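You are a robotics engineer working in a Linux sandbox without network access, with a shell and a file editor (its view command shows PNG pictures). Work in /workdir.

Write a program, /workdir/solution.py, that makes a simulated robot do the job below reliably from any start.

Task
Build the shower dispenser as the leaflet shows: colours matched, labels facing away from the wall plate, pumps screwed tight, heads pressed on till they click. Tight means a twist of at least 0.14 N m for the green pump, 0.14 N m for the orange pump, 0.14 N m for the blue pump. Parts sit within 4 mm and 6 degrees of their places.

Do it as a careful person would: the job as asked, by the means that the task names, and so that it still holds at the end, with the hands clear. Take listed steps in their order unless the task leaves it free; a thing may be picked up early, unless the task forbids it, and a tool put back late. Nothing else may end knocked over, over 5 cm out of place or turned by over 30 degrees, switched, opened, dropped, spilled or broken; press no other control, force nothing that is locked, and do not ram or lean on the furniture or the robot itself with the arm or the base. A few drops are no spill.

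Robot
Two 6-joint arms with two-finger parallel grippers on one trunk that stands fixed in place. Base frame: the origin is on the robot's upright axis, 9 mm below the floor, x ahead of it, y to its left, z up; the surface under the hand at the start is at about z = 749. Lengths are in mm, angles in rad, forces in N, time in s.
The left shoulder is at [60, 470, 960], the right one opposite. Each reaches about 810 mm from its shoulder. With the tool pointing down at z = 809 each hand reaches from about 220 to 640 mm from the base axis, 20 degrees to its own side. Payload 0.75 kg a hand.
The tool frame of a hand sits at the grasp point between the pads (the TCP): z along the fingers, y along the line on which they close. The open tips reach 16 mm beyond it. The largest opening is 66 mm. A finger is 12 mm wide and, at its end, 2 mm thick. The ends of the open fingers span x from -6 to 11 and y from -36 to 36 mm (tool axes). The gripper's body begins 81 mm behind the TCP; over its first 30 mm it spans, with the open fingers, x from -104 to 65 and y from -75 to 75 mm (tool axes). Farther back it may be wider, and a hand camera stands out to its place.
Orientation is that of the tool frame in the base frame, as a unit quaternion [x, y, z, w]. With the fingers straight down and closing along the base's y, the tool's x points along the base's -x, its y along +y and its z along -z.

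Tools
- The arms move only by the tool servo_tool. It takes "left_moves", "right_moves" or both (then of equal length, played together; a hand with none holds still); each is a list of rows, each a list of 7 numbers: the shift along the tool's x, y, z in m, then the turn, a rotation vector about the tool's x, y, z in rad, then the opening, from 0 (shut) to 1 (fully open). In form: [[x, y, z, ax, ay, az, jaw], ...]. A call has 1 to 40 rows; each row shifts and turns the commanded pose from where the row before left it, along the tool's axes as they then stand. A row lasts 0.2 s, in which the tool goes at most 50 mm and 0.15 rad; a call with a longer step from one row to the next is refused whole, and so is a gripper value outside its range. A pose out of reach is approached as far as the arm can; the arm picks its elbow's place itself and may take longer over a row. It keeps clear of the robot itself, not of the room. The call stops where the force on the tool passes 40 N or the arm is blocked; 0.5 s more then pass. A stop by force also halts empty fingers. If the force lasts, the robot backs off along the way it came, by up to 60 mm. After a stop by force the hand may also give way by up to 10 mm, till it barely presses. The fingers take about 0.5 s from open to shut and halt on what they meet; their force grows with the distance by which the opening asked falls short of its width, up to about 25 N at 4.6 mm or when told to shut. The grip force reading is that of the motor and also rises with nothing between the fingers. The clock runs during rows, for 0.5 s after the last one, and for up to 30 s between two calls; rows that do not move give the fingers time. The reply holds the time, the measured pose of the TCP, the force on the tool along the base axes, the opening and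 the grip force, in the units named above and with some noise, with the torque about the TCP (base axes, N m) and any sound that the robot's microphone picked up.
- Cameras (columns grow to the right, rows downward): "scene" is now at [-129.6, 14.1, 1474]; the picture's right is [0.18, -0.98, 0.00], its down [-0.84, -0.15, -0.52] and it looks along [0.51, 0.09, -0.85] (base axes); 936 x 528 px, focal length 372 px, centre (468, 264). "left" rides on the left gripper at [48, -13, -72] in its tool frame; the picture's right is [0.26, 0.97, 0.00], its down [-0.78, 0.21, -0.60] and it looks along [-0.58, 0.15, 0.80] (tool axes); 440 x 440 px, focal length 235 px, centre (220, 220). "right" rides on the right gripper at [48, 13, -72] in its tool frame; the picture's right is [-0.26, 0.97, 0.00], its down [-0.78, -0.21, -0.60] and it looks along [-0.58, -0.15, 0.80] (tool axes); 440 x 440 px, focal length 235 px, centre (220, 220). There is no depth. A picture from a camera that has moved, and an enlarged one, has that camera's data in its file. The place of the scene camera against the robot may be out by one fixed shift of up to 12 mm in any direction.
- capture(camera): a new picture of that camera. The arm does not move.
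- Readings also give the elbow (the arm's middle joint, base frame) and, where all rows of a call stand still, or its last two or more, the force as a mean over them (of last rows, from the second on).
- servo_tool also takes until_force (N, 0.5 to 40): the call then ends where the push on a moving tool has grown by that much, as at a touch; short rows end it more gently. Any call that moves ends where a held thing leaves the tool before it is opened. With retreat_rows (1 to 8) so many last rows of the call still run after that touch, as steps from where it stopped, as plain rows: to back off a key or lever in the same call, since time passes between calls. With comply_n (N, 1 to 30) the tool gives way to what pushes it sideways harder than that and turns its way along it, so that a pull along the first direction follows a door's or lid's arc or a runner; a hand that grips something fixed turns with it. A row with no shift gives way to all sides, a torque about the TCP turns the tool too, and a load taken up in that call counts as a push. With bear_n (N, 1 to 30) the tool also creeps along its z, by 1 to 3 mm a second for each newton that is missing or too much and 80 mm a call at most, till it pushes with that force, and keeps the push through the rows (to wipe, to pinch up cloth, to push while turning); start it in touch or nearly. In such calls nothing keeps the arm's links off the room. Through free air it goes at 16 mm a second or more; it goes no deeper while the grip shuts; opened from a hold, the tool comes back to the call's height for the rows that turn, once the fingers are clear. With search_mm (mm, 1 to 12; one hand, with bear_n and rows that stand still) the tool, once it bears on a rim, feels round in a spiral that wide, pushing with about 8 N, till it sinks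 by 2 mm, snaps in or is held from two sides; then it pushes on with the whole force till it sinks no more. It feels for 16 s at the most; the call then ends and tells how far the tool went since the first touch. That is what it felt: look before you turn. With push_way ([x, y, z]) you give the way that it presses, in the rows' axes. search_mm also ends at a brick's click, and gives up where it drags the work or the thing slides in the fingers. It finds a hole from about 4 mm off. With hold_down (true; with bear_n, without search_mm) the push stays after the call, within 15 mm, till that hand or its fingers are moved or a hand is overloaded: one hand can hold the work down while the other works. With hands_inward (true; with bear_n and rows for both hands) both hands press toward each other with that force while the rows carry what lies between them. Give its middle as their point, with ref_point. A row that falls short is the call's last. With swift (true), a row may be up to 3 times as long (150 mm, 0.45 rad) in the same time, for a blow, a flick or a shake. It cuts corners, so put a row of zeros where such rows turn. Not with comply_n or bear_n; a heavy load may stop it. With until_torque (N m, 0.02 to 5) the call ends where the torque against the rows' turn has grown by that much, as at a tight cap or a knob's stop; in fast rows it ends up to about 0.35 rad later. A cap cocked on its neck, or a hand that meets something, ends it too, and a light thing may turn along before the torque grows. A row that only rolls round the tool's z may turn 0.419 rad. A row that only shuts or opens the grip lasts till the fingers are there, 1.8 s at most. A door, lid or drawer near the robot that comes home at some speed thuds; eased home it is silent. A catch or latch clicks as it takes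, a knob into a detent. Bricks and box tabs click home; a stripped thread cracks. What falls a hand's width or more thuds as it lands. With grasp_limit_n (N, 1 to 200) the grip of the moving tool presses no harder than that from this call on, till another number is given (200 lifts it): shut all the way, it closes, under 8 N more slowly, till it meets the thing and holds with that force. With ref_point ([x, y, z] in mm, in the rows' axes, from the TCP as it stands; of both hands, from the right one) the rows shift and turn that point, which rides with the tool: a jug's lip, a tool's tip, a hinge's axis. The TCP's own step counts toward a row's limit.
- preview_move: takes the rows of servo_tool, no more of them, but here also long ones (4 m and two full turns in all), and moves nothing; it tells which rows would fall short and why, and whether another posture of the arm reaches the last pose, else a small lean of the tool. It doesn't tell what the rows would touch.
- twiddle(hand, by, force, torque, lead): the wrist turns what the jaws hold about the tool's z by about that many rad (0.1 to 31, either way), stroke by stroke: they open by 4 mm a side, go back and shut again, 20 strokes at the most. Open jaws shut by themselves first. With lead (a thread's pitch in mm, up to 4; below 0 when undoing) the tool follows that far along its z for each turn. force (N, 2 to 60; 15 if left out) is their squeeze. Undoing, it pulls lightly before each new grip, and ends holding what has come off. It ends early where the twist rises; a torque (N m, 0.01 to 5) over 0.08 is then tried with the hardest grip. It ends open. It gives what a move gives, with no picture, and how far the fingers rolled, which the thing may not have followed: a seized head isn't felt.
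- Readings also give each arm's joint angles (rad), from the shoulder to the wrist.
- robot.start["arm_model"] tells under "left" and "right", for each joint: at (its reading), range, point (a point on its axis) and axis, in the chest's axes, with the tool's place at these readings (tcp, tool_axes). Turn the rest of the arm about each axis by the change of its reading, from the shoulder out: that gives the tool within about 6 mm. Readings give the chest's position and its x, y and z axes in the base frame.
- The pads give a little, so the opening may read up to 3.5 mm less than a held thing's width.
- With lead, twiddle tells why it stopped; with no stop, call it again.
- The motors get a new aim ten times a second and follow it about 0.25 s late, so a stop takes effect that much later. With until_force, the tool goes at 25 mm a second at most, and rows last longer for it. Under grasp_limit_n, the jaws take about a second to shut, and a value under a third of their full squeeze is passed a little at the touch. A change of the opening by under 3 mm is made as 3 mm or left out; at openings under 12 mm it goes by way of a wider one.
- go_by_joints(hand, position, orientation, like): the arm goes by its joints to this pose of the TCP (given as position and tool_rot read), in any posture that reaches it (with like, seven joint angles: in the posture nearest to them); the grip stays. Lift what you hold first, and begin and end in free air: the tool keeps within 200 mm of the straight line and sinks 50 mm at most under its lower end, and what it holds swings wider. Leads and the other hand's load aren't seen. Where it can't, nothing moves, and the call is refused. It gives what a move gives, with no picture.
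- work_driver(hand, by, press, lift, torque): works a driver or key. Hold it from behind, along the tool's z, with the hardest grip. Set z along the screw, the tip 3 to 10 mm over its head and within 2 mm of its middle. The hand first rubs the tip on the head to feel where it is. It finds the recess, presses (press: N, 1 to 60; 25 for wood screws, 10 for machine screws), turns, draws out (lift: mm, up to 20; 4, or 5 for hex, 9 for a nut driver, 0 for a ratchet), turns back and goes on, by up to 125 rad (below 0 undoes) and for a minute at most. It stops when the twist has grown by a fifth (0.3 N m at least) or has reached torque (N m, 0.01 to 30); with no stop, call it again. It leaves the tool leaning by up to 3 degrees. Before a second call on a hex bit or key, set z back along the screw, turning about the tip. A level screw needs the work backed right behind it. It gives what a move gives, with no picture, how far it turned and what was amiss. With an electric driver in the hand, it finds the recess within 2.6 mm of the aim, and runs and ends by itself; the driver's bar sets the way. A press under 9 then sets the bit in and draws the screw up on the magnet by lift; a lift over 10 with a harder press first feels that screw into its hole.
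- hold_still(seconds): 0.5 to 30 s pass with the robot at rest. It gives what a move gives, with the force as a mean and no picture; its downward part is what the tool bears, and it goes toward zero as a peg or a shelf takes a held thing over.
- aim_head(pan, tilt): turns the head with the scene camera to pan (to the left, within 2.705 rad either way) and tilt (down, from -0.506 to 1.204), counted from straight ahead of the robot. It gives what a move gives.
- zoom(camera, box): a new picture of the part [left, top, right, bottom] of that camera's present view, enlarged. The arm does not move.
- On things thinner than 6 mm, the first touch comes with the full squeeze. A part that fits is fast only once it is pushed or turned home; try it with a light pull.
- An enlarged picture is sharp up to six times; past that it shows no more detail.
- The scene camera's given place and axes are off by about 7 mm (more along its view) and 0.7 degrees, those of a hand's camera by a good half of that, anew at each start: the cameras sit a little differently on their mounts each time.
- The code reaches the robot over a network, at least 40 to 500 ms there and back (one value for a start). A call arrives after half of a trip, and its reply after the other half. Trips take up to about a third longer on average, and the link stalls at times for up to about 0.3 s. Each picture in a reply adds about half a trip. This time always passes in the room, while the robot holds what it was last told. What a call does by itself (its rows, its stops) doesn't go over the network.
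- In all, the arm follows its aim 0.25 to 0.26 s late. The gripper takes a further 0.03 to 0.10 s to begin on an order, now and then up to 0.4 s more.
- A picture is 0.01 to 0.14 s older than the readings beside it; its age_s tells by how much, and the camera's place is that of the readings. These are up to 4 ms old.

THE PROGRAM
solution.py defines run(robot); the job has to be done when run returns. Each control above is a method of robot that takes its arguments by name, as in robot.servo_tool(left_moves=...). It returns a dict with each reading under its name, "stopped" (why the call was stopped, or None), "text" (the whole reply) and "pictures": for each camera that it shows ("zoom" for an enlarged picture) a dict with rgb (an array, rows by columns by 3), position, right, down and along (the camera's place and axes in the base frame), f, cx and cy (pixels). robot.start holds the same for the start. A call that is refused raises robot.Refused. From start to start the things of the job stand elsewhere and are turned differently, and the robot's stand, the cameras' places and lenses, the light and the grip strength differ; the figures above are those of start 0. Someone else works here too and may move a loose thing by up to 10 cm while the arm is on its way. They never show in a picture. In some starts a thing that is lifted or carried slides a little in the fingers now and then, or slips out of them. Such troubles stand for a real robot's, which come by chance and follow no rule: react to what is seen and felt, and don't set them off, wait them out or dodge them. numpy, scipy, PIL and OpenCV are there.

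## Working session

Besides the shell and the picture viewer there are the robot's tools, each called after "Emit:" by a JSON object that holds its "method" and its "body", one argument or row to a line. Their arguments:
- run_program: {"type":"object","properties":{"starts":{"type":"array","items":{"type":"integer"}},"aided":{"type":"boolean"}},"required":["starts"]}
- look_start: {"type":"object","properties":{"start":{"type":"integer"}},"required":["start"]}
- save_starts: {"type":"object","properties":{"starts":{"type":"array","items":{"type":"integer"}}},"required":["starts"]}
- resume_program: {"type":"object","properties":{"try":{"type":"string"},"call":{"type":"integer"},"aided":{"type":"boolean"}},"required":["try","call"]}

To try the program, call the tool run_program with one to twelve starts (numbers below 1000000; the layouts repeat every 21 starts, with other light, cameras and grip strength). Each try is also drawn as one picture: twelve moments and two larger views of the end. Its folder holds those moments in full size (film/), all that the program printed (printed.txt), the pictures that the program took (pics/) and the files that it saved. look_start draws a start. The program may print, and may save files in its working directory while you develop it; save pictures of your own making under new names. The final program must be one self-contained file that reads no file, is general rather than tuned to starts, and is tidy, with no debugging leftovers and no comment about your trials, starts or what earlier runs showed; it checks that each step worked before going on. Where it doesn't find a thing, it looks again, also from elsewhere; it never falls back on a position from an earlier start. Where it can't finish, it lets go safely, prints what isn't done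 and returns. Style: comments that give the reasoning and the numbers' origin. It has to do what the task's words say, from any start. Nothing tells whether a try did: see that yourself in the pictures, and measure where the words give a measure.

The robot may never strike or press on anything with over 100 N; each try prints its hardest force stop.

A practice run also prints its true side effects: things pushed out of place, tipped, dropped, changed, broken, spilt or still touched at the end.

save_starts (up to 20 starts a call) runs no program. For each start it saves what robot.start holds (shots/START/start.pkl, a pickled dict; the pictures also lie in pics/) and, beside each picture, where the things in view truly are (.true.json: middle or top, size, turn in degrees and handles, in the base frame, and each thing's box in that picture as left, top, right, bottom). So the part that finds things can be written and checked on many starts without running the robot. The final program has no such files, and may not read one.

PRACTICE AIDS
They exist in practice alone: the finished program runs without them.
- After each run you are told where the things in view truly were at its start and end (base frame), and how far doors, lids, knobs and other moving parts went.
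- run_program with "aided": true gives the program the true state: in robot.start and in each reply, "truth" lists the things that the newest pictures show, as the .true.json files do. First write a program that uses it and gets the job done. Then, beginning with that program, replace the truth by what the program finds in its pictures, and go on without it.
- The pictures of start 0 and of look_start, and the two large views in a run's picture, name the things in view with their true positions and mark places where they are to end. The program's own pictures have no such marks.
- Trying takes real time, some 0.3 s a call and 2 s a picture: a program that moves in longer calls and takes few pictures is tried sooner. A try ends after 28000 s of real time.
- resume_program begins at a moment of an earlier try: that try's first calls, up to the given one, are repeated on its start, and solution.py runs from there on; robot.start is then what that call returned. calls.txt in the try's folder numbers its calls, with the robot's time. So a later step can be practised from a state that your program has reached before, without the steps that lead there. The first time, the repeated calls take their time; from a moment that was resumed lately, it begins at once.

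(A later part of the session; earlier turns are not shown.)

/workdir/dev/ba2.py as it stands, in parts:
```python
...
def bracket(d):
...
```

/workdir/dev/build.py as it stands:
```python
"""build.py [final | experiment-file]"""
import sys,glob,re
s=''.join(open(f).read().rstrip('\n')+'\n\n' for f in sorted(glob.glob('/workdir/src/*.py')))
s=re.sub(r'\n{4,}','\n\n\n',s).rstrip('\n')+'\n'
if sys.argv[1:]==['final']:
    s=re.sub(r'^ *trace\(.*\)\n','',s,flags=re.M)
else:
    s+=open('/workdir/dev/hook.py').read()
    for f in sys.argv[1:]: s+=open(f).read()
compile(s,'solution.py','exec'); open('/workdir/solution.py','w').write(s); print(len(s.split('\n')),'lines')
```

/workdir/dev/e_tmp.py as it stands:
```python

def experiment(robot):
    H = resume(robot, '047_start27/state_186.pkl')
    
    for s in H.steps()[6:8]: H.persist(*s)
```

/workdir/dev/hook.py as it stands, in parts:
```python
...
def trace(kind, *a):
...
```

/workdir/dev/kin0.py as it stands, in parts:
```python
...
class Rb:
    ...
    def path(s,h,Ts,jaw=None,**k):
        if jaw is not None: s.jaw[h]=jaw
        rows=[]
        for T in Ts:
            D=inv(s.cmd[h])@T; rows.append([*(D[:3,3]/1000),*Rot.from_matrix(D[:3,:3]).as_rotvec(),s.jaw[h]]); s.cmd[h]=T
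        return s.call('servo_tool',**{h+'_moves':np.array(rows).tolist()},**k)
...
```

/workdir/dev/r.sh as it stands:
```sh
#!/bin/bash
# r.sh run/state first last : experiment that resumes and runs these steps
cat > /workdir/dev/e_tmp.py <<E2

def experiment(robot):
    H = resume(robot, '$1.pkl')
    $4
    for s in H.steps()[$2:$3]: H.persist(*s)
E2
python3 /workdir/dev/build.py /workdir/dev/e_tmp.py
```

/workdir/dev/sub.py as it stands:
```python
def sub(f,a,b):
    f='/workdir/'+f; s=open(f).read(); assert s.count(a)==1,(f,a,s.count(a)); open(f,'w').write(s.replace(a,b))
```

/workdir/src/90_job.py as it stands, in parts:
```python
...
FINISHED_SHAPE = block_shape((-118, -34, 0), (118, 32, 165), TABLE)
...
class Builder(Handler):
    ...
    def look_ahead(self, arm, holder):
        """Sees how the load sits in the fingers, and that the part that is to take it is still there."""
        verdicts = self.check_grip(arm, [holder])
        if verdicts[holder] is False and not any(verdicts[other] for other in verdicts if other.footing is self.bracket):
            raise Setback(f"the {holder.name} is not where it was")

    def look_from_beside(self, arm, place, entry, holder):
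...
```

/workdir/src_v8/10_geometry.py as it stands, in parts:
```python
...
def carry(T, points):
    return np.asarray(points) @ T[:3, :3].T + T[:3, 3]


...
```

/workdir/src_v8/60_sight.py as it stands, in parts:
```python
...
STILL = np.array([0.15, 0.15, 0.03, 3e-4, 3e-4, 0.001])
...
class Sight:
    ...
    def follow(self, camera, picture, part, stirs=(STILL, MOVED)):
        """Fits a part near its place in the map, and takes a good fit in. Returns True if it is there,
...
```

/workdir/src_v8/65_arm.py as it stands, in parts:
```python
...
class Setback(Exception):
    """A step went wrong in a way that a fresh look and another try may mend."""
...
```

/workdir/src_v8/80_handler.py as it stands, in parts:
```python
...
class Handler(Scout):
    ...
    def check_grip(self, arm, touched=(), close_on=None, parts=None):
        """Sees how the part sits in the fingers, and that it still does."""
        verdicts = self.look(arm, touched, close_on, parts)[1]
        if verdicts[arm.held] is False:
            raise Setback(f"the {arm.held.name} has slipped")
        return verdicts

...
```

View /workdir/pics/m.png

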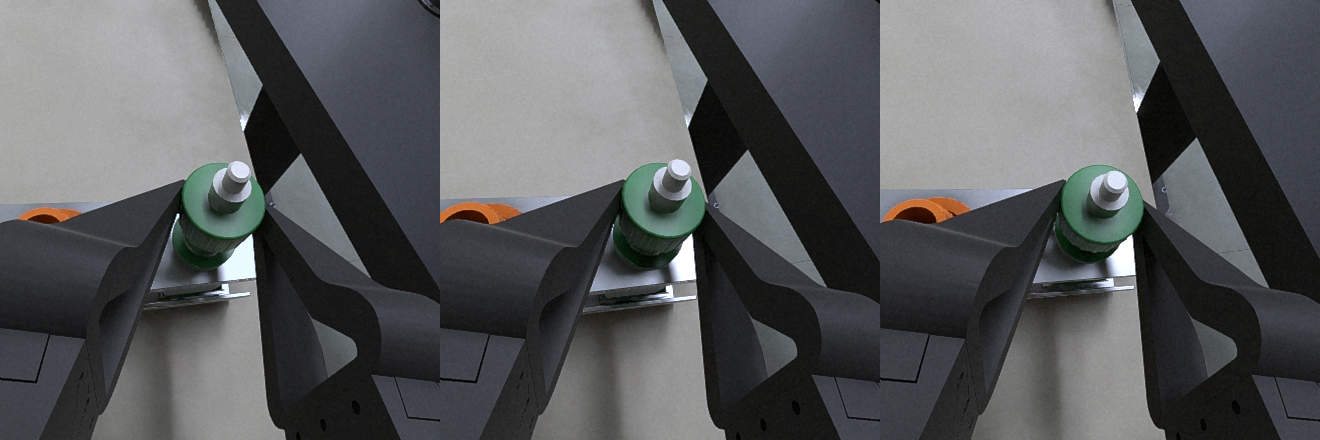

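```bash
cd /workdir && sed -n 1,172p src/60_sight.py | grep -v "^$" | sed -n 1,75p; grep -n "^class Fit" -A105 src/30_vision.py | cut -d- -f2- | cut -c1-150; grep -n "def resume" -A22 dev/hook.py
```

```text
# ---------------------------------------------------------------------------------------------
# Looking
# ---------------------------------------------------------------------------------------------
GOOD_FIT, FAIR_FIT = 0.55, 0.42  # the quality that a part needs when found anew, and right where it is expected
DECK = deck_shape()
# The leaflet, an A3 sheet that leans back, with a margin. As black, its drawings are never taken for parts.
LEAFLET, LEAFLET_LEAN = block_shape((-10, -225, 0), (150, 225, 315), BLACK), 0.42
# How far a thing may have moved since it was last seen: untouched, touched, shoved, and in the fingers.
STILL = np.array([0.15, 0.15, 0.03, 3e-4, 3e-4, 0.001])
TOUCHED = np.array([2.5, 2.5, 0.1, 0.002, 0.002, 0.05])
MOVED = np.array([10, 10, 0.3, 0.005, 0.005, 0.2])
GRIPPED = np.array([1.5, 0.3, 1.5, 0.004, 0.05, 0.015])
SLIPPED = np.array([5, 1.5, 7, 0.02, 0.25, 0.1])
def camera_pose(data):
    u, _, v = np.linalg.svd(np.c_[data["right"], data["down"], data["along"]])
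    return pose(u @ v, data["position"])
class Camera(Body):
    def __init__(self, kalman, name, data, local, sigma, holder=None):
        super().__init__(kalman, local, sigma)
        self.name, self.holder = name, holder
        self.focal, self.centre = data["f"], np.array([data["cx"], data["cy"]])
        self.size = np.array(data["rgb"].shape[1::-1])
        self.tint = None  # the table's colour as this camera shows it, at unit brightness
        self.opening = FULL_OPENING
    def pixels(self, points):
        points = carry(inverse(self.pose), points)
        return points[..., :2] / np.maximum(points[..., 2:], 10) * self.focal + self.centre
    def fingers(self, opening):
        """Balls in a hand camera's frame that cover what it sees of its own hand."""
        balls = hand_balls(opening)
        balls = np.c_[carry(inverse(self.local), balls[:, :3]), balls[:, 3] + 2]
        return balls[np.linalg.norm(balls[:, :3], axis=1) > 1.3 * balls[:, 3]]
    def framed(self, points):
        """Which points, given in a hand camera's frame, are in its picture and not behind the open fingers."""
        inside = abs(points[:, :2]).max(1) * self.focal < points[:, 2] * self.size[0] / 2.1
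        return inside & ~meets_balls(unit(points), self.fingers(FULL_OPENING))
class Sight:
    """Takes pictures and keeps the map in step with them."""
    def __init__(self, robot, kalman):
        self.robot, self.kalman = robot, kalman
        self.table = Body(kalman, shift(z=741), [0, 0, 10, 0, 0, 0])
        self.parts = make_parts(kalman)
        self.scene = self.table_rim = None
        self.leaflet = None  # its pose in the scene camera's frame, with which the map corrects it
    def fixtures(self):
        return [(DECK, np.eye(4))] + ([] if self.leaflet is None else [(LEAFLET, self.scene.pose @ self.leaflet)])
    def known(self):
        return [part for part in self.parts.values() if part.known]
    def loose(self):
        return [part for part in self.known() if part.movable and part.holder is None]
    def on_plane(self, camera, rays, height=0.0):
        """Where rays of a camera meet the level plane at this height above the table."""
        T = camera.pose
        rays = rays @ T[:3, :3].T
        return T[:3, 3] + rays * (self.table.pose[2, 3] + height - T[2, 3]) / np.minimum(rays[:, 2:], -1e-3)
    def inside_rim(self, points):
        """How far inside the table's rim each point lies."""
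        along = unit(np.roll(self.table_rim, -1, 0) - self.table_rim)
        offset = points[..., None, :2] - self.table_rim
        return (along[:, 0] * offset[..., 1] - along[:, 1] * offset[..., 0]).min(-1)
    def _balance(self, camera, data):
        """The picture divided by the table's colour in it."""
        rgb = data["rgb"].astype(np.float32)
        small = cv2.blur(rgb, (5, 5))[2::6, 2::6] + 1
        v, u = grid(np.arange(small.shape[0]), np.arange(small.shape[1])).T * 6 + 2
        x, y, _ = self.on_plane(camera, np.c_[u - data["cx"], v - data["cy"], np.full(len(u), data["f"])]).T
        level = small.mean(2).ravel()
        tints = small.reshape(-1, 3) / level[:, None]
        # In front of the robot, most of what is bright and pale is table.
        likely = (abs(x - 470) < 220) & (abs(y) < 450) & (level > 60) & (np.ptp(tints, axis=1) < 0.6)
        if camera.tint is None:
            camera.tint = np.median(tints[likely], 0)
        alike = (abs(tints - camera.tint).max(1) < 0.025) & (level > 50)
        if (alike & likely).mean() > 0.15:
            camera.tint = np.median(tints[alike & likely], 0)
206:class Fit:
    """The pose near a guess, within its covariance, at which a shape's outline meets the picture's edges.

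    quality (0 to 1) is the share of the outline that was met, less any wrong colour inside it, and
    seen is the length of outline that could be judged. info and pull are the evidence in information
    form, for the twist from the guess.
    """

    def __init__(self, picture, shape, guess, covariance, others):
        self.picture, self.shape, self.guess, self.others = picture, shape, guess, others
        self.covariance = covariance + np.diag([1e-3] * 3 + [1e-7] * 3)
        self.twist, self.quality, self.seen = np.zeros(6), 0.0, 0.0
        if self._search() and self._refine():
            self.quality *= self._colour_agreement() ** 2

    @property
    def pose(self):
        return self.guess @ from_twist(self.twist)

    @property
    def surprise(self):
        """The squared distance from the guess, in standard deviations."""
        return self.twist @ np.linalg.solve(self.covariance, self.twist)

    def evidence(self, covariance):
        """Twice the log likelihood of what was seen, had the guess had this covariance."""
        gain = np.eye(6) + covariance @ self.info
        return self.pull @ np.linalg.solve(gain, covariance @ self.pull) - np.linalg.slogdet(gain)[1]

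    def _outline(self):
        outline = Outline(self.picture, self.shape, self.pose, self.others)
        return outline if len(outline) >= 10 else None

    def _search(self):
        """Draws guesses from an ever narrower cloud until the edges are within a pixel or two."""
        root, inverse_covariance = np.linalg.cholesky(self.covariance) * 1.3, np.linalg.inv(self.covariance)
        while outline := self._outline():
            blur = np.sqrt(((outline.motion @ root) ** 2).sum(2).mean())
            if blur < max(1.5, 0.4 * outline.scale.mean()):
                return True
            changes = np.vstack([np.zeros(6), DICE.normal(size=(700, 6)) @ root.T])
            field = EdgeField(self.picture, outline.pixels.min(0) - 4 * blur, outline.pixels.max(0) + 4 * blur,
                              min(0.35 * blur, 5 * outline.scale.mean()))
            score = field.score(outline, np.tensordot(changes, outline.motion, (1, 2))) / outline.trust.sum()
            twists = self.twist + changes
            self.twist = twists[np.argmax(score - 0.002 * (twists @ inverse_covariance * twists).sum(1))]
            root = root * 0.45
        return False

    def _refine(self):
        """Least squares on the nearest fitting steps, with a narrowing tolerance against false ones."""
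        prior = np.linalg.inv(self.covariance)
        for widths in ((5, 4, 3), (2.5, 2, 1.5), (1.3, 1.2, 1.2)):
            outline = self._outline()
            if not outline:
                return False
            noise = np.hypot(0.45, 0.15 * outline.scale)  # half a pixel, and the models' own 0.15 mm
            offsets, strength = outline.steps(int(2 * widths[0] * noise.mean()) + 1)
            rows = (outline.normals[..., None] * outline.motion).sum(1) / noise[:, None]
            offsets, change = offsets / noise[:, None], np.zeros(6)
            swell = outline.outward[:, None] * (np.isin(outline.signal, list(COLOURS))[:, None] == (True, False))
            for width in widths:
                match = strength * np.exp(-((offsets - (rows @ change)[:, None]) / width) ** 2 / 2)
                target = (match * offsets).sum(1) / (match.sum(1) + 1e-9)
                weight = outline.trust * match.sum(1) / (match.sum(1) + 0.1)
                # Neighbouring samples err together, so a whole outline counts as 25 measurements at most. Blur
                # may swell or shrink its coloured and its grey stretches by half the noise, whatever the pose.
                share = weight / (1 + weight.sum() / 25)
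                weighted, swelling = rows.T * share, swell.T * share
                weighted -= weighted @ swell @ np.linalg.solve(swelling @ swell + 4 * np.eye(2), swelling)
                self.info = weighted @ rows
                self.pull = weighted @ target + self.info @ self.twist
                change = np.linalg.solve(self.info + prior, self.pull) - self.twist
            self.twist = self.twist + change
        judged = outline.uncovered() | (weight > 0.5 * outline.trust)
        self.seen = outline.trust[judged].sum() * min(self.shape.spacing, 4)
        self.quality = weight[judged].sum() / (outline.trust[judged].sum() + 1)
        return True

    def _colour_agreement(self):
        """Share of the shape's area that shows the colour it should; this tells which way a label faces."""
        corners = np.clip(self.picture.pixels(carry(self.pose, self.shape.corners)), 0, self.picture.size - 1)
        pixels = grid(*np.linspace(corners.min(0), corners.max(0), 28).T)
        rays = self.picture.rays(pixels)
        _, material, face, owner = cast_scene([(self.shape, self.pose), *self.others], rays)
        label = self.picture.label_at(pixels + grid((-1, 1), (-1, 1))[:, None])
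        judged = (owner == 0) & (label != BLACK).all(0) & (material != METAL_SIDE) & ~grazed(self.pose, rays, face)
        agree = np.where(material <= BLUE, label == material, ~np.isin(label, list(COLOURS))).any(0)
        return (agree[judged].sum() + 2) / (judged.sum() + 3)

89:def resume(robot, path):
90-    H = _load('/workdir/runs/' + path, robot); _D['H'] = H; _D['calls'] = int(path[-7:-4]); _D['G'] = np.eye(4)
91-    for p, q in zip(H.parts.values(), make_parts(Filter()).values()): p.shape, p.rests = q.shape, q.rests
92-    if not hasattr(H, 'offered'): H.offered, H.seated = set(), {p for p in H.parts.values() if isinstance(p.holder, Part)}
93-    H.plate = H.parts['plate', METAL]
94-    if not hasattr(H.sight, 'leaflet'):
95-        run = '/workdir/runs/' + path.split('/')[0]; f = pickle.load(open(run + '/log.pkl', 'rb'))['fits'][0]
96-        H.sight.find_leaflet(Picture(cv2.imread(f"{run}/bal/{f['pic']}.png").astype(np.float32) / 120, *f['args']))
97-    return H
98-Place.then = None
```

```bash
cd /workdir && sed -n 92,172p src/60_sight.py | grep -v "^$"; grep -n "def uncovered" -A12 src/30_vision.py | cut -d- -f2-; sed -n 1,88p dev/hook.py | cut -c1-220 | grep -n -i -E "truth|def |_D =" ; cat src/50_world.py | sed -n '/^class ArmModel/,$p' | grep -v "^$"
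```

```text
        if (alike & likely).mean() > 0.15:
            camera.tint = np.median(tints[alike & likely], 0)
        brightness = np.percentile(level[alike], 60) if alike.mean() > 0.03 else 140
        return rgb / (camera.tint * brightness).astype(np.float32)
    def _zoom(self, camera, low, high):
        box = [int(v) for v in (*low, *high)]
        return self.robot.zoom(camera=camera.name, box=box)["pictures"]["zoom"]
    def picture(self, camera, points=None):
        """A new picture, enlarged (five times at most) to frame these points of the map."""
        size = camera.size
        if points is not None:
            pixels = np.clip(camera.pixels(points), 0, camera.size)
            size = camera.size * np.clip(((np.ptp(pixels, axis=0) + 24) / camera.size).max(), 0.2, 1)
        if size[0] > 0.9 * camera.size[0]:
            data = self.robot.capture(camera=camera.name)["pictures"][camera.name]
        else:
            low = np.clip((pixels.min(0) + pixels.max(0) - size) / 2, 0, camera.size - size)
            data = self._zoom(camera, low, low + size)
        return Picture(self._balance(camera, data), data["f"], (data["cx"], data["cy"]),
                       camera.fingers(camera.opening) if camera.holder else None)
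    def aim_scene_camera(self):
        """Points the head at the table, once and for all, and finds the table's rim."""
        self.robot.aim_head(pan=0, tilt=0.85)
        data = self.robot.capture(camera="scene")["pictures"]["scene"]
        self.scene = Camera(self.kalman, "scene", data, camera_pose(data), [7, 7, 9, 0.01, 0.01, 0.01])
        picture = Picture(self._balance(self.scene, data), data["f"], (data["cx"], data["cy"]))
        pixels = grid(np.arange(picture.size[1]), np.arange(picture.size[0]))[:, ::-1]
        points = self.on_plane(self.scene, picture.rays(pixels))
        top = (picture.label == TABLE) & (abs(picture.signals[GREY]) < 0.05) & (picture.signals[BRIGHT] > -0.4)
        top &= (points[:, 0] < 800).reshape(top.shape)
        top = cv2.morphologyEx(cv2.medianBlur(top.astype(np.uint8), 3), cv2.MORPH_OPEN, np.ones((5, 5), np.uint8))
        _, patch, stats, _ = cv2.connectedComponentsWithStats(top)
        largest = points[patch.ravel() == 1 + stats[1:, cv2.CC_STAT_AREA].argmax(), :2]
        self.table_rim = cv2.approxPolyDP(cv2.convexHull(largest.astype(np.float32)), 6, True)[:, 0].astype(float)
    def panorama(self):
        """The whole table from the scene camera, put together from six pictures enlarged three times."""
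        camera, tile = self.scene, self.scene.size // 3
        corners = camera.pixels(np.array([(x, y, z) for x, z in ((190, 730), (800, 1020)) for y in (-680, 680)]))
        low, high = np.clip([corners.min(0), corners.max(0) - tile], 0, camera.size - tile)
        origin = np.floor(np.minimum(low, high))
        size = tuple(3 * int(v) for v in np.maximum(low, high) + tile - origin)
        centre = 3 * (camera.centre - origin)
        total = np.zeros((size[1], size[0], 4), np.float32)
        for corner in grid(np.linspace(low[0], high[0], 3), np.linspace(low[1], high[1], 2)):
            data = self._zoom(camera, corner, corner + tile)
            # Weights that fade towards each tile's rim leave no seams to be taken for edges.
            fade = np.outer(*(np.minimum(np.arange(n) + 1, n - np.arange(n)) for n in data["rgb"].shape[:2]))
            layer = np.dstack([self._balance(camera, data) * fade[..., None], fade]).astype(np.float32)
            scale = 3 * camera.focal / data["f"]
            offset = centre - 0.5 - scale * (np.array([data["cx"], data["cy"]]) - 0.5)
            total += cv2.warpAffine(layer, np.c_[np.eye(2) * scale, offset], size)
        return Picture(total[..., :3] / np.maximum(total[..., 3:], 1e-3), 3 * camera.focal, centre)
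    def find_leaflet(self, panorama):
        """Stands the leaflet where the least table shows just inside its outline, and the most just outside."""
        feet = (self.table.pose @ level_poses(np.arange(560, 860, 7), np.arange(-500, 501, 14), np.arange(-0.5, 0.51, 0.05))
                @ turn("y", LEAFLET_LEAN))
        across, up = np.linspace(-200, 200, 21), (6, 20, 40, 60)
        def table_share(points):
            pixels = panorama.pixels(carry_each(inverse(self.scene.pose) @ feet, points))
            return (panorama.label_at(pixels) == TABLE).mean(1)
        merit = (table_share(grid([0], across, [-6])) + table_share(grid([0], (-222, 222), up))
                 - 4 * table_share(grid([0], across, up)))
        self.leaflet = inverse(self.scene.pose) @ feet[merit.argmax()]
    def _others(self, eye, *ignored):
        """The shapes and poses of all else that is known, in the frame of an eye."""
        items = self.fixtures() + [part.item for part in self.known() if part not in ignored]
        return [(shape, inverse(eye) @ T) for shape, T in items]
    def unhidden(self, eye, points, *ignored):
        """Which points have none of the known things between them and the eye."""
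        distances = cast_scene(self._others(shift(*eye), *ignored), unit(points - eye))[0]
        return distances > np.linalg.norm(points - eye, axis=1) - 3
172:    def uncovered(self):
        """Which samples have no black of the robot beside them."""
        beside = self.pixels + np.array([-3, 3])[:, None, None] * self.normals
        return (self.picture.label_at(beside) != BLACK).all(0)


class EdgeField:
    """Edge responses in a window of a picture, widened by a tolerance, for scoring many guesses at once."""

    def __init__(self, picture, low, high, tolerance):
        self.picture, self.tolerance, self.maps = picture, max(1, int(round(tolerance))), {}
        self.low = np.clip(low, 0, picture.size - 3).astype(int)
        self.high = np.clip(high, self.low + 3, picture.size).astype(int)
5:_D = dict(calls=0, pics=0, log=[], fits=[], truth={}, t=0, fl=[])
8:def say(*a):
12:def _deg(v): return np.r_[v[:3], np.degrees(v[3:])]
13:def _nm(p): return (p.name[0] if p.material <= 3 else '') + p.kind[:2]
15:    def __init__(s, robot): s._r = robot; s.start = robot.start; s.Refused = robot.Refused
16:    def __getstate__(s): return {'x': 1}
17:    def __setstate__(s, d): pass
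18:    def __getattr__(s, n):
20:        def f(**k):
23:            for t in r.get('truth', []) or []:
25:                if w[-1] != 'leaflet': _D['truth'][w[-1], _COL[w[0]]] = dict(t, call=_D['calls'])
31:def trace(kind, *a):
65:def _dump(o, memo=None):
68:        def persistent_id(s, x):
74:def _load(path, robot):
77:        def persistent_load(s, n): return robot if n == 'robot' else globals()[n]
80:def _init2(s, robot): _D['H'] = s; _init(s, robot)
83:def run(robot):
class ArmModel:
    """Where an arm's tool truly is, given the joint angles that are read.
    The errors are an offset and a give under load for each joint, and a twist of the whole arm. Against
    measured poses these leave about 0.4 mm and 0.1 degrees; that rest, the play, is drawn anew as the arm moves.
    """
    OFFSET, GIVE, BASE, PLAY = (slice(k, k + 6) for k in range(0, 24, 6))
    PLAY_SIGMA = np.array([0.4] * 3 + [0.002] * 3)
    def __init__(self, kalman, side, q):
        self.kalman, self.side, self.q, self.errors = kalman, side, q, np.zeros(24)
        self.shoulder = shift(60, -470 * side, 960)
        self._located = None
        kalman.add(self, np.r_[0.015, 0.02, 0.02, 0.03, 0.03, 0.04, 0, 0.002, 0.004, 0.012, 0.012, 0,
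                               [7] * 3, [0.004] * 3, self.PLAY_SIGMA])
    def nudge(self, change):
        self.errors, self._located = self.errors + change, None
    def _base(self):
        return self.shoulder @ from_twist(self.errors[self.BASE]) @ inverse(self.shoulder)
    def _bend(self, q):
        return self.errors[self.OFFSET] + self.errors[self.GIVE] * weight_torques(self.side, q)
    def true_chain(self, q):
        """True joint points and tool pose at the read angles q."""
        points, _, tool = chain(self.side, q + self._bend(q))
        return carry(self._base(), points), self._base() @ tool @ from_twist(self.errors[self.PLAY])
    def locate(self):
        if self._located is None:
            points, axes, tool = chain(self.side, self.q + self._bend(self.q))
            screws = adjoint(inverse(tool)) @ np.c_[np.cross(points, axes), axes].T
            rows = np.c_[screws, screws * weight_torques(self.side, self.q),
                         adjoint(inverse(tool) @ self.shoulder), np.eye(6)]
            self._located = self.true_chain(self.q)[1], rows @ self.rows
        return self._located
    @property
    def pose(self):
        return self.locate()[0]
    def solve(self, tools):
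        """The angles to be read with the tool truly at these poses; for an array, the give is taken as it is now."""
        q = joints_for(self.side, inverse(self._base()) @ tools @ inverse(from_twist(self.errors[self.PLAY])))
        return q - self._bend(q - self._bend(q) if q.ndim == 1 else self.q)
    def moved_to(self, q):
        kept = np.exp(-np.linalg.norm(q - self.q) / 0.5 - 0.03)
        slot = slice(self.slot.stop - 6, self.slot.stop)
        self.kalman.redefine(slot, kept * self.rows[self.PLAY])
        self.kalman.covariance[slot, slot] += np.diag(self.PLAY_SIGMA ** 2) * (1 - kept ** 2)
        self.errors[self.PLAY] *= kept
        self.q, self._located = q, None
```

```bash
cd /workdir && python3 - <<'E'
import sys; sys.path.insert(0,'dev')
from sub import sub
sub('src/90_job.py','''        """Sees how the load sits in the fingers, and that the part that is to take it is still there."""
        verdicts = self.check_grip(arm, [holder])
        if verdicts[holder] is False and not any(verdicts[other] for other in verdicts if other.footing is self.bracket):
            raise Setback(f"the {holder.name} is not where it was")
''','''        """Sees how the load sits in the fingers, and that the dispenser is still under it. The load hides
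        much of that from the hand, so the scene camera looks as well."""
        sight, near = self.sight, self.check_grip(arm, [holder])
        stack = [part for part in near if part.footing is self.bracket]
        picture = sight.picture(sight.scene, carry(self.bracket.pose, FINISHED_SHAPE.corners))
        afar = {part: sight.follow(sight.scene, picture, part, [STILL]) for part in [*stack, arm.held]}
        trace("look", self, None, afar)
        if not any(near[part] or afar[part] for part in stack) and False in (near[holder], *map(afar.get, stack)):
            raise Setback(f"the {holder.name} is not where it was")
''')
E
ls runs/062_start81/state_*; grep STAGE runs/062_start81/trace.txt | head -14; sed -n 31,64p dev/hook.py | cut -c1-260
```

```text
runs/062_start81/state_041.pkl
runs/062_start81/state_084.pkl
runs/062_start81/state_1075.pkl
runs/062_start81/state_1183.pkl
runs/062_start81/state_119.pkl
runs/062_start81/state_1283.pkl
runs/062_start81/state_1368.pkl
runs/062_start81/state_1487.pkl
runs/062_start81/state_150.pkl
runs/062_start81/state_1538.pkl
runs/062_start81/state_1593.pkl
runs/062_start81/state_1652.pkl
runs/062_start81/state_1713.pkl
runs/062_start81/state_1790.pkl
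runs/062_start81/state_181.pkl
runs/062_start81/state_1855.pkl
runs/062_start81/state_1856.pkl
runs/062_start81/state_258.pkl
runs/062_start81/state_295.pkl
runs/062_start81/state_327.pkl
runs/062_start81/state_356.pkl
runs/062_start81/state_401.pkl
runs/062_start81/state_518.pkl
runs/062_start81/state_630.pkl
runs/062_start81/state_746.pkl
runs/062_start81/state_852.pkl
runs/062_start81/state_965.pkl
 41    91 STAGE find the parts cpu 22
 41    91 STAGE get at the parts cpu 23
 84   174 STAGE stand the bracket within reach cpu 30
119   219 STAGE put the green bottle in cpu 38
150   262 STAGE put the orange bottle in cpu 41
181   309 STAGE put the blue bottle in cpu 45
258   406 STAGE put the neck plate on cpu 50
295   458 STAGE setback cpu 56
327   497 STAGE put the green collar on cpu 63
356   539 STAGE put the orange collar on cpu 65
401   600 STAGE put the blue collar on cpu 70
518   771 STAGE setback cpu 87
630   920 STAGE setback cpu 105
746  1074 STAGE setback cpu 122
def trace(kind, *a):
    if kind == 'raw':
        pic, bal, f, c, fg = a; pic.id = '%03d' % _D['calls']; os.makedirs('bal', exist_ok=True)
        cv2.imwrite('bal/%s.png' % pic.id, np.clip(bal * 120 + .5, 0, 255).astype(np.uint8), [cv2.IMWRITE_PNG_COMPRESSION, 1]); pic.args = (f, c, fg)
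    elif kind in ('follow', 'found'):
        cam, pic, part, fit = a
        if fit.seen > 0:
            names = {id(p.shape): k for k, p in _D['H'].parts.items()}
            _D['fits'].append(dict(kind=kind, pic=pic.id, args=pic.args, cam=cam.name, part=(part.kind, part.material), guess=fit.guess, cov=fit.covariance, pose=fit.pose, held=part.holder is not None,
                quality=fit.quality, seen=fit.seen, surprise=fit.surprise, campose=cam.pose, q=cam.holder.q if cam.holder else None, others=[(names.get(id(s)), T) for s, T in fit.others]))
            if fit.seen > 40: _D['fl'].append('%s%s:%.2f' % ('+' if kind == 'found' else '', _nm(part), fit.quality) + ('!%.0f' % fit.surprise if fit.surprise > 12 else ''))
    elif kind == 'look':
        H, arm, v = a
        say('  look', arm.name[0] if arm else 's', ' '.join(_D['fl']), *(['LOST', [_nm(p) for p in v if v[p] is False]] if False in v.values() else []), *(['in hand', _deg(to_twist(inverse(_D['G']) @ inverse(arm.held.local)))] if arm and arm.held else [])); _D
    elif kind == 'play':
        arm, q, r, touching = a; qr = np.delete(r[arm.name + '_joint angles'], 2); A = chain(arm.side, q)[2]; B = chain(arm.side, qr)[2]
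        _D['log'][-1][2].update(want=q, aim=arm.aim.copy(), way=arm.way.copy(), touching=touching)
        say('    mv', arm.name[0], 'T' if touching else ' ', B[:3, 3].round(0), 'miss', B[:3, 3] - A[:3, 3], ((qr - q) * 1e3).round().astype(int), 'F', np.round(r[arm.name + '_ft_force']).astype(int), 'op', r[arm.name + '_opening'])
    elif kind == 'plan':
        H, part, arm, g, c = a; tool = part.pose @ g.tool
        say(' plan', part.name, arm.name, 'w', g.width, 'at', tool[:3, 3], 'tilt %.0f' % np.degrees(np.pi - lean(tool)), 'q', arm.model.solve(tool), 'cost %.1f' % c)
    elif kind == 'gripped':
        H, part, arm, g = a; _D['G'] = g.tool; say(' gripped', part.name, arm.opening, 'of', g.width, 'force', arm.reply[arm.name + '_gripper_force'])
    elif kind == 'bring':
        H, part, arm, place, goal = a; say(' bring', part.name, 'GOAL' if goal else 'relay', place.pose[:3, 3], '%.0f' % np.degrees(heading(place.pose)))
    elif kind == 'stage':
        H, name = a; say('STAGE', name, 'cpu %.0f' % time.process_time()); 
        try: pickle.dump(_dump(H), open('state_%03d.pkl' % _D['calls'], 'wb'))
        except Exception as e: say('no state', e)
    elif kind == 'say': say(' ', *a)
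    elif kind == 'route':
        if a[0] > 0.4: say('  TIGHT route %.2f' % a[0])
    elif kind == 'setback':
        say('SETBACK', a[1], [f.name for f in traceback.extract_tb(a[1].__traceback__)][1:]); trace('stage', a[0], 'setback')
```

```bash
cd /workdir && dev/r.sh 062_start81/state_401 10 13; awk '$1>=770 && $1<=905' runs/062_start84/trace.txt | cut -c1-150 | grep -E "FEED|STIR|RESULT|DOWN|SPOUT|PRESS|SETBACK|plan|bring|heard|<" 
```

```text
2820 lines
772  1371  plan green head left w 22 at [353.4 -51.6 753. ] tilt 10 q [1.1 1.  1.  0.  0.9 0. ] cost 0.6
780  1380  bring green head GOAL [377.2 233.5 901.9] -89
790  1398   FEED green head [ 1.2 -0.9  2.3] 1.5 depth -2.3 0 elbow 1.68
791  1402   STIR green head [-0.1 -0.2  1.7] 1.3 depth -1.7 0 elbow 1.69
792  1406   STIR green head [-1.7 -0.   0.1] 0.9 depth -0.1 0 elbow 1.69
800  1415   FEED green head [0.9 0.2 0.9] 0.9 depth -0.9 0 elbow 1.50
801  1419   STIR green head [-1.5  0.4  0.6] 0.9 depth -0.6 0 elbow 1.51
802  1422   STIR green head [-1.5  0.4  0.1] 0.9 depth -0.1 0 elbow 1.52
810  1431   FEED green head [ 0.5 -0.5  0.3] 0.1 depth -0.3 0 elbow 1.49
811  1435   STIR green head [-0.2  0.1  0.3] 0.3 depth -0.3 0 elbow 1.50
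812  1438   STIR green head [-1.8 -0.2 -0.6] 0.6 depth 0.6 0 elbow 1.50
820  1447   FEED green head [ 1.1  0.5 -0.7] 0.3 depth 0.7 0 elbow 1.50
821  1450   STIR green head [ 0.4  0.9 -0.6] 0.4 depth 0.6 0 elbow 1.50
822  1454   STIR green head [-1.2  1.2 -0.7] 0.6 depth 0.7 0 elbow 1.50
830  1463   FEED green head [-1.3  0.4  0.3] 0.4 depth -0.3 0 elbow 1.38
831  1467   STIR green head [-2.   0.1  0.2] 0.6 depth -0.2 0 elbow 1.38
832  1470   STIR green head [-3.3  0.3 -0.4] 0.9 depth 0.4 0 elbow 1.39
840  1479   FEED green head [ 0.6 -0.2 -2.1] 0.9 depth 2.1 0 elbow 1.32
841  1483   STIR green head [ 0.1 -0.2 -2.2] 0.8 depth 2.2 0 elbow 1.33
842  1486   STIR green head [ 1.9 -0.9 -2.5] 0.6 depth 2.5 0 elbow 1.32
843  1488   DOWN [ 0.8 -0.2  1.5]
846  1491   RESULT green head [ 0.3  1.4  1.9 -3.2 -0.1 -0.2]
849  1499   SPOUT green head 2.8 [ 0.   0.6 35.9]
860  1512   SPOUT green head 2.8 [-0.1  1.  36. ]
869  1524   SPOUT green head -0.4 [-0.3  1.5 36.2]
874  1531   PRESS 4 [ 0.1  0.2 -0.1] [-5.4, 4.7, 7.4]
875  1532   PRESS 7 [ 0.7  0.2 -0.5] [-4.7, 4.2, 9.9]
876  1534   PRESS 10 [ 0.7  0.3 -0.5] [1.7, -1.4, 13.2]
877  1535   PRESS 13 [ 1.4  0.7 -0.8] [-1.2, 1.7, 14.4]
878  1536   PRESS 16 [-1.   4.3 -9.4] [2.2, -0.8, 5.7]
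879  1537   PRESS 19 [ -5.    7.5 -24. ] [1.8, -0.9, 6.3]
881  1540 SETBACK the green head has not clicked ['fit_head']
891  1552   SPOUT green head -2.3 [-0.6  1.  31.5]
899  1564   PRESS 4 [ 0.   0.1 -0.2] [-2.7, 5.6, 14.1]
900  1565   PRESS 7 [ 0.1  0.1 -0.2] [-2.0, 5.6, 15.6]
901  1566    < servo_tool None ['heard: snap']
901  1566   PRESS 10 [-0.1  1.  -3.5] [-2.4, 4.8, 13.6]
```

Emit:
{"method": "resume_program", "body": {
  "try": "062_start81",
  "call": 401
}}

```text
start 81: the program ran to its end; ended at 1398 s after 596 calls; force stops 0; side effects: none; picture: runs/063_start81/film.png
truly, at the start (base frame, mm): dispenser bracket middle [423.0, -58.0, 780.0], turned -107.0 degrees; shampoo bottle middle [329.0, 83.0, 817.0], turned -73.0 degrees; green collar middle [595.0, -18.0, 749.0], turned -96.0 degrees; conditioner bottle middle [628.0, 296.0, 817.0], turned 107.0 degrees; orange collar middle [591.0, 62.0, 749.0], turned 20.0 degrees; body wash bottle middle [433.0, 145.0, 817.0], turned 163.0 degrees; blue collar middle [526.0, 143.0, 749.0], turned -122.0 degrees; neck plate middle [307.0, -107.0, 753.0], turned -96.0 degrees; green pump middle [458.0, -574.0, 757.0], turned 141.0 degrees; green pump head middle [354.0, -275.0, 754.0], turned 78.0 degrees; orange pump middle [475.0, -119.0, 757.0], turned -131.0 degrees; orange pump head middle [287.0, -273.0, 754.0], turned 95.0 degrees; blue pump middle [499.0, -200.0, 757.0], turned 17.0 degrees; blue pump head middle [481.0, -387.0, 754.0], turned -112.0 degrees; dispenser leaflet middle [745.0, -177.0, 878.0], turned -104.0 degrees
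truly, at the end (base frame, mm): dispenser bracket middle [438.0, 271.0, 780.0], turned -14.0 degrees; shampoo bottle middle [364.0, 287.0, 821.0], turned -14.0 degrees; green collar middle [365.0, 287.0, 872.0], turned -48.0 degrees; conditioner bottle middle [437.0, 269.0, 821.0], turned -14.0 degrees; orange collar middle [438.0, 269.0, 872.0], turned 140.0 degrees; body wash bottle middle [510.0, 251.0, 821.0], turned -14.0 degrees; blue collar middle [510.0, 251.0, 872.0], turned 95.0 degrees; neck plate middle [437.0, 268.0, 860.0], turned -14.0 degrees; green pump middle [365.0, 288.0, 857.0], turned 73.0 degrees; green pump head middle [354.0, -275.0, 754.0], turned 78.0 degrees; orange pump middle [437.0, 269.0, 851.0], turned 57.0 degrees; orange pump head middle [287.0, -273.0, 754.0], turned 95.0 degrees; blue pump middle [510.0, 251.0, 851.0], turned 107.0 degrees; blue pump head middle [481.0, -387.0, 754.0], turned -112.0 degrees
Trying to put the green pump in: the green pump does not go in
Trying to put the green pump in: the green pump does not go in
Trying to put the green pump in: the green pump does not go in
```

```bash
cd /workdir && T=runs/063_start81/trace.txt; grep -E "look s|FEED|RESULT|DOWN|SETBACK" $T | cut -c1-140 | awk 'NR<=22'; echo ...; grep -n -B8 "DOWN" $T | grep -v " mv " | cut -c1-150; ls runs/063_start81/bal | head -30 | tr '\n' ' '; grep -n "def pump_shape" -A12 src/20_shapes.py;  grep -n "def bottle_shape" -A12 src/20_shapes.py
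```

```text
434   664   look s obo:0.82 bbo:0.83 br:0.62 pl:0.67 gco:0.76 oco:0.76 bco:0.69 gbo:0.79 gpu:1.04
437   666   look s obo:0.81 bbo:0.84 br:0.61 pl:0.67 gco:0.79 oco:0.76 bco:0.66 gbo:0.79 gpu:1.04
441   670   FEED green pump [-0.5  1.  -5.4] 0.8 depth 5.3 -112.0 elbow 1.78
444   673   look s obo:0.82 bbo:0.84 br:0.63 pl:0.65 oco:0.76 bco:0.68 gbo:0.74 gpu:0.98
448   677   FEED green pump [ 0.1  0.1 -7.3] 0.5 depth 7.2 -21 elbow 1.88
451   678   look s obo:0.82 bbo:0.84 br:0.62 pl:0.62 oco:0.77 bco:0.69 gbo:0.76 gpu:0.88
454   682   FEED green pump [ 0.  -0.4 -1.5] 1.6 depth 1.1 0 elbow 1.91
461   691   look s obo:0.82 bbo:0.83 br:0.62 pl:0.65 oco:0.79 bco:0.70 gbo:0.78 gpu:0.96
464   694   FEED green pump [ 0.2  0.1 -1.4] 2.9 depth 0.8 0 elbow 1.89
471   703   look s obo:0.83 bbo:0.83 br:0.63 pl:0.62 oco:0.72 bco:0.73 gbo:0.76 gpu:0.98
474   706   FEED green pump [-0.5 -0.7 -1.4] 2.0 depth 0.9 0 elbow 1.89
481   715   look s obo:0.84 bbo:0.83 br:0.62 pl:0.60 oco:0.79 bco:0.69 gbo:0.79 gpu:0.93
484   719   FEED green pump [ 1.   0.4 -1. ] 4.3 depth 0.1 0 elbow 1.87
491   728   look s obo:0.83 bbo:0.84 br:0.62 pl:0.67 oco:0.79 bco:0.74 gbo:0.77 gpu:1.03
495   732   FEED green pump [-2.2 -0.6 -1. ] 0.9 depth 0.8 0 elbow 1.89
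502   741   look s obo:0.83 bbo:0.83 br:0.59 pl:0.59 oco:0.75 bco:0.70 gbo:0.76 gpu:1.02
505   745   FEED green pump [ 1.1 -0.9 -0.1] 1.0 depth -0.1 0 elbow 1.86
512   754   look s obo:0.82 bbo:0.84 br:0.62 pl:0.61 gco:0.50 oco:0.77 bco:0.69 gbo:0.80 gpu:0.97
515   758   FEED green pump [-0.2  1.5 -0.6] 5.1 depth -0.5 0 elbow 1.88
520   769 SETBACK the green pump does not go in ['fit_pump', 'fit', 'feed']
536   789   look s gbo:0.67 obo:0.81 bbo:0.83 br:0.61 pl:0.69 gpu:0.84 opu:0.80 bpu:0.80 gco:0.76 oco:0.78 bco:0.78 ghe:0.85 ohe:0.86 bhe:0.
549   814   look s obo:0.82 bbo:0.83 br:0.64 pl:0.66 gco:0.74 oco:0.76 bco:0.73 gbo:0.81 gpu:1.02
...
547-859  1198   FEED green pump [ 2.8 -0.2 -2.5] 2.2 depth 2.1 0 elbow 1.91
549-861  1202   look l gpu:0.37 gpu:0.38 in hand [-1.4 -0.5  0.7 -0.2  7.4 -0. ]
550-861  1202   STIR green pump [ 1.8 -0.4 -2.4] 1.5 depth 2.0 0 elbow 1.91
552-863  1206   look l gpu:0.35 gpu:0.42 in hand [-1.4 -0.5  0.7 -0.2  7.4 -0. ]
553-863  1206   STIR green pump [ 1.2 -0.7 -2.7] 1.6 depth 2.4 0 elbow 1.91
555:864  1207   DOWN [ 1.9 -0.6  4.1]
--
611-912  1282   FEED orange pump [-1.7  0.5 -7. ] 0.2 depth 7.0 -21 elbow 1.77
613-914  1283   look l bbo:0.79 br:0.26 br:0.15!16 pl:0.69 gpu:0.63 opu:0.59 opu:0.58 oco:0.43 bco:0.67 LOST ['br'] in hand [-0.1  0.1 -0.9  0.2  0.4 
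614-915  1283   look s gbo:0.80 bbo:0.82 br:0.59 pl:0.50 gpu:0.34 oco:0.72 bco:0.74 obo:0.80 opu:0.89
617-918  1287   look l opu:0.60 opu:0.62 in hand [-0.1  0.  -0.9  0.2  0.4  0.3]
618-918  1287   FEED orange pump [ 1.4  0.  -7. ] 0.3 depth 6.9 0 elbow 1.77
619:918  1287   DOWN [1.4 0.  0. ]
--
701-988  1389   look l br:0.47!15 opu:0.65 bpu:0.60 bpu:0.60 bco:0.53 in hand [-3.4 -0.2 -0.8  0.   1.   0.5]
702-989  1389   look s gbo:0.79 obo:0.80 br:0.54!13 pl:0.44 gpu:0.80!20 opu:0.80 gco:0.55 oco:0.61 bco:0.66 bbo:0.75 bpu:1.01
706-993  1394   look l bpu:0.62 bpu:0.62 in hand [-3.6 -0.1 -0.2  0.1  1.3  0.5]
707-993  1394   FEED blue pump [ 1.   0.2 -3.5] 1.0 depth 3.3 0 elbow 1.64
709:994  1395   DOWN [1.4 0.6 3.1]
404.png 407.png 412.png 414.png 420.png 423.png 426.png 431.png 433.png 434.png 436.png 437.png 441.png 443.png 444.png 448.png 450.png 451.png 454.png 456.png 458.png 460.png 461.png 464.png 466.png 468.png 470.png 471.png 474.png 476.png 190:def pump_shape(colour):
191-    s = Shape(3)
192-    s.drum(17.2, 0, CAP_TOP, colour, rounding=1)
193-    s.drum(7, CAP_TOP, NUT_TOP, WHITE)
194-    s.drum(3.95, NUT_TOP, STEM_TOP, WHITE, rounding=0.7, rims=(False, True))
195-    s.drum(6.85, -18, 0, WHITE, rims=(False, False))
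196-    s.drum(2.2, TUBE_END, -31, WHITE, rounding=1, rims=(False, False))
197-    return s.finish()
198-
199-
200-def head_shape(colour):
201-    s = Shape(2.5)
202-    s.drum(10.9, 0, HEAD_TOP, colour, rounding=1.5)
166:def bottle_shape(colour):
167-    s = Shape(5)
168-    s.box((-26, -23, 0), (26, 23, SHOULDER), colour, rounding=4)
169-    s.drum(12, SHOULDER, MOUTH, colour, bore=8.1, rims=(False, True))
170-    s.box((-22.2, -23.1, 39), (22.2, -23, 106), WHITE)
171-    return s.finish()
172-
173-
174-def plate_shape():
175-    s = Shape(6)
176-    for (x0, x1), x in zip(((-108, -37), (-37, 37), (37, 108)), STATION.values()):
177-        s.box((x0, -27, PLATE_UNDERSIDE), (x1, 27, PLATE_TOP), METAL, hole=(x, 13.45), edges=False)
178-    for y in (-27, 24.5):
```

```bash
cd /workdir && R=runs/063_start81/bal; python3 dev/bal.py 2 0.75 $R/451.png $R/461.png $R/915.png $R/989.png; grep RESULT runs/063_start81/trace.txt; grep -h -E "FEED.* pump.* 0 elbow" runs/06[12]*/trace.txt | awk '{for(i=1;i<=NF;i++) if($i=="depth") print int($(i+1)+10.5)-10}' | sort -n | uniq -c | tr '\n' ';'; grep -n "^MOUTH\|MOUTH =\|MOUTH," src/20_shapes.py | head -3
```

```text
867  1211   RESULT green pump [ 0.9  0.3  4.  -0.7  1.7  0. ]
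921  1291   RESULT orange pump [ 0.2  0.2 -0.2  0.1  0.2  0. ]
997  1398   RESULT blue pump [ 0.2 -0.2 -0.5 -0.4  0.8 -0. ]
      1 -2;     17 -1;     75 0;     34 1;      2 3;      2 4;     13 5;     21 6;      4 7;12:SHOULDER, MOUTH = 115.0, 145.0                     # heights on a bottle
169:    s.drum(12, SHOULDER, MOUTH, colour, bore=8.1, rims=(False, True))
```

View /workdir/pics/m.png

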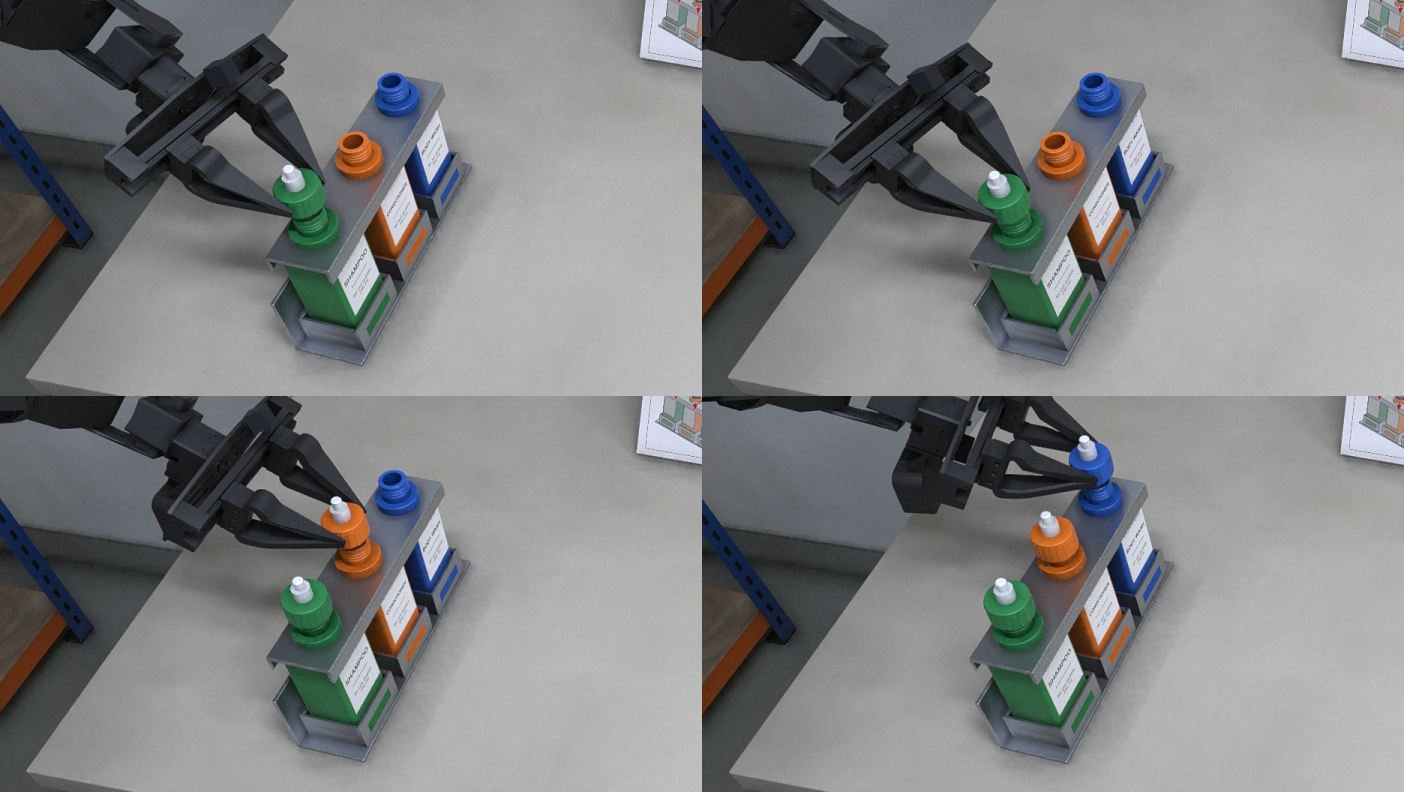

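```bash
cd /workdir && ls runs/063_start81/state_*; tail -2 runs/063_start81/calls.txt | cut -c1-100; dev/r.sh 063_start81/state_997 13 14
```

```text
runs/063_start81/state_520.pkl
runs/063_start81/state_637.pkl
runs/063_start81/state_759.pkl
runs/063_start81/state_867.pkl
runs/063_start81/state_921.pkl
runs/063_start81/state_997.pkl
996 1398.2 s servo_tool
997 1398.2 s capture
2820 lines
```

Emit:
{"method": "resume_program", "body": {
  "try": "063_start81",
  "call": 997
}}

```text
start 81: the program ran to its end; ended at 1550 s after 68 calls; force stops 0; side effects: none; picture: runs/064_start81/film.png
truly, at the start (base frame, mm): dispenser bracket middle [423.0, -58.0, 780.0], turned -107.0 degrees; shampoo bottle middle [329.0, 83.0, 817.0], turned -73.0 degrees; green collar middle [595.0, -18.0, 749.0], turned -96.0 degrees; conditioner bottle middle [628.0, 296.0, 817.0], turned 107.0 degrees; orange collar middle [591.0, 62.0, 749.0], turned 20.0 degrees; body wash bottle middle [433.0, 145.0, 817.0], turned 163.0 degrees; blue collar middle [526.0, 143.0, 749.0], turned -122.0 degrees; neck plate middle [307.0, -107.0, 753.0], turned -96.0 degrees; green pump middle [458.0, -574.0, 757.0], turned 141.0 degrees; green pump head middle [354.0, -275.0, 754.0], turned 78.0 degrees; orange pump middle [475.0, -119.0, 757.0], turned -131.0 degrees; orange pump head middle [287.0, -273.0, 754.0], turned 95.0 degrees; blue pump middle [499.0, -200.0, 757.0], turned 17.0 degrees; blue pump head middle [481.0, -387.0, 754.0], turned -112.0 degrees; dispenser leaflet middle [745.0, -177.0, 878.0], turned -104.0 degrees
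truly, at the end (base frame, mm): dispenser bracket middle [435.0, 269.0, 780.0], turned -16.0 degrees; shampoo bottle middle [363.0, 288.0, 821.0], turned -18.0 degrees; green collar middle [362.0, 288.0, 872.0], turned -50.0 degrees; conditioner bottle middle [434.0, 267.0, 821.0], turned -16.0 degrees; orange collar middle [435.0, 267.0, 872.0], turned 137.0 degrees; body wash bottle middle [506.0, 247.0, 821.0], turned -16.0 degrees; blue collar middle [506.0, 247.0, 872.0], turned 93.0 degrees; neck plate middle [434.0, 268.0, 860.0], turned -16.0 degrees; green pump middle [363.0, 288.0, 842.0], turned 100.0 degrees; green pump head middle [354.0, -275.0, 754.0], turned 78.0 degrees; orange pump middle [434.0, 267.0, 851.0], turned 55.0 degrees; orange pump head middle [287.0, -273.0, 754.0], turned 95.0 degrees; blue pump middle [506.0, 247.0, 851.0], turned 105.0 degrees; blue pump head middle [481.0, -387.0, 754.0], turned -112.0 degrees
```

```bash
cd /workdir && cut -c1-150 runs/064_start81/trace.txt | grep -E " T |SCREW|<|SETB|TWIST" | head -30
```

```text
1007  1426     mv l T [362. 288. 902.] miss [-0.5  1.1 -3.5] [-5  7  4  6 -4  5] F [1 1 2] op 32.8
1008  1426     mv l T [362. 288. 902.] miss [ 0.2 -0.2 -0.1] [ 0  0  0  0 -2 -9] F [0 0 3] op 32.8
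1011  1429   SCREW green pump [ -0.1  -0.7 136.5] None 0.00
1018  1456     mv l T [365. 289. 902.] miss [ 0.4  0.4 -0.5] [-3  1  0  4 -1  7] F [ 6 -4 14] op 32.3
1019  1457     mv l T [365. 289. 902.] miss [ 0.1 -0.2 -0.1] [ 0  0  0  0  0 -2] F [1 1 7] op 32.3
1022  1459   SCREW green pump [ -0.   -0.7 133.6] None 0.00
1028  1484     mv l T [365. 289. 901.] miss [ 0.5  0.1 -0.1] [-4  1 -1  6  0  4] F [-3  3 10] op 31.8
1029  1484     mv l T [365. 289. 901.] miss [0.1 0.  0.1] [-1  1 -1  1  1  0] F [-6  4  3] op 31.8
1032  1487   SCREW green pump [ -0.   -0.7 130.9] None 0.00
1041  1512     mv l T [364. 290. 897.] miss [0.9 0.4 0. ] [-2  0  0  0 -3  5] F [ 0 -1  8] op 31.6
1042  1513     mv l T [364. 290. 897.] miss [ 0.4 -0.1  0.1] [ 0  0 -1 -1 -1 -1] F [ 8 -4  7] op 31.6
1045  1516   SCREW green pump [ -0.1  -0.8 128.4] None 0.00
1054  1538    < servo_tool stopped in row 14 (left hand): the torque grew by the amount asked; the commanded pose is now the measured one ['stopped in
1054  1538     mv l T [364. 289. 897.] miss [-0.1  0.4  1.4] [  -2   -4    0    2    3 3914] F [1 0 3] op 31.4
1055  1539     mv l T [364. 289. 897.] miss [ 0.4 -0.5  0. ] [ 0  0  0  0 -2 30] F [ 6 -6 10] op 31.4
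1056  1540     mv l T [364. 289. 897.] miss [ 0.4 -0.5  0. ] [ 0  0  0  0 -2 30] F [ 6 -5 11] op 31.4
1057  1541     mv l T [364. 289. 897.] miss [ 0.4 -0.5  0. ] [ 0  0  0  0 -2 28] F [ 6 -4 11] op 31.4
1057  1541   TWIST 0.08 0.11 0.12
1058  1542     mv l T [364. 289. 897.] miss [ 0.4 -0.5  0. ] [ 0  0  0  0 -2 66] F [ 2 -2  7] op 31.4
1059  1543     mv l T [364. 289. 897.] miss [ 0.4 -0.5  0. ] [ 0  0  0  0 -2 66] F [ 2 -2  7] op 31.4
1060  1544     mv l T [364. 289. 897.] miss [ 0.4 -0.5  0. ] [ 0  0  0  0 -2 65] F [ 2 -2  8] op 31.4
1060  1544   TWIST 0.46 0.42 0.45
1061  1545     mv l T [364. 289. 897.] miss [-0.1 -0.3  0.1] [ 1  0 -1  0  1  3] F [-6  2 -5] op 31.4
1064  1547   SCREW green pump [ -0.2  -0.8 127.7] stopped in row 14 (l 0.44
```

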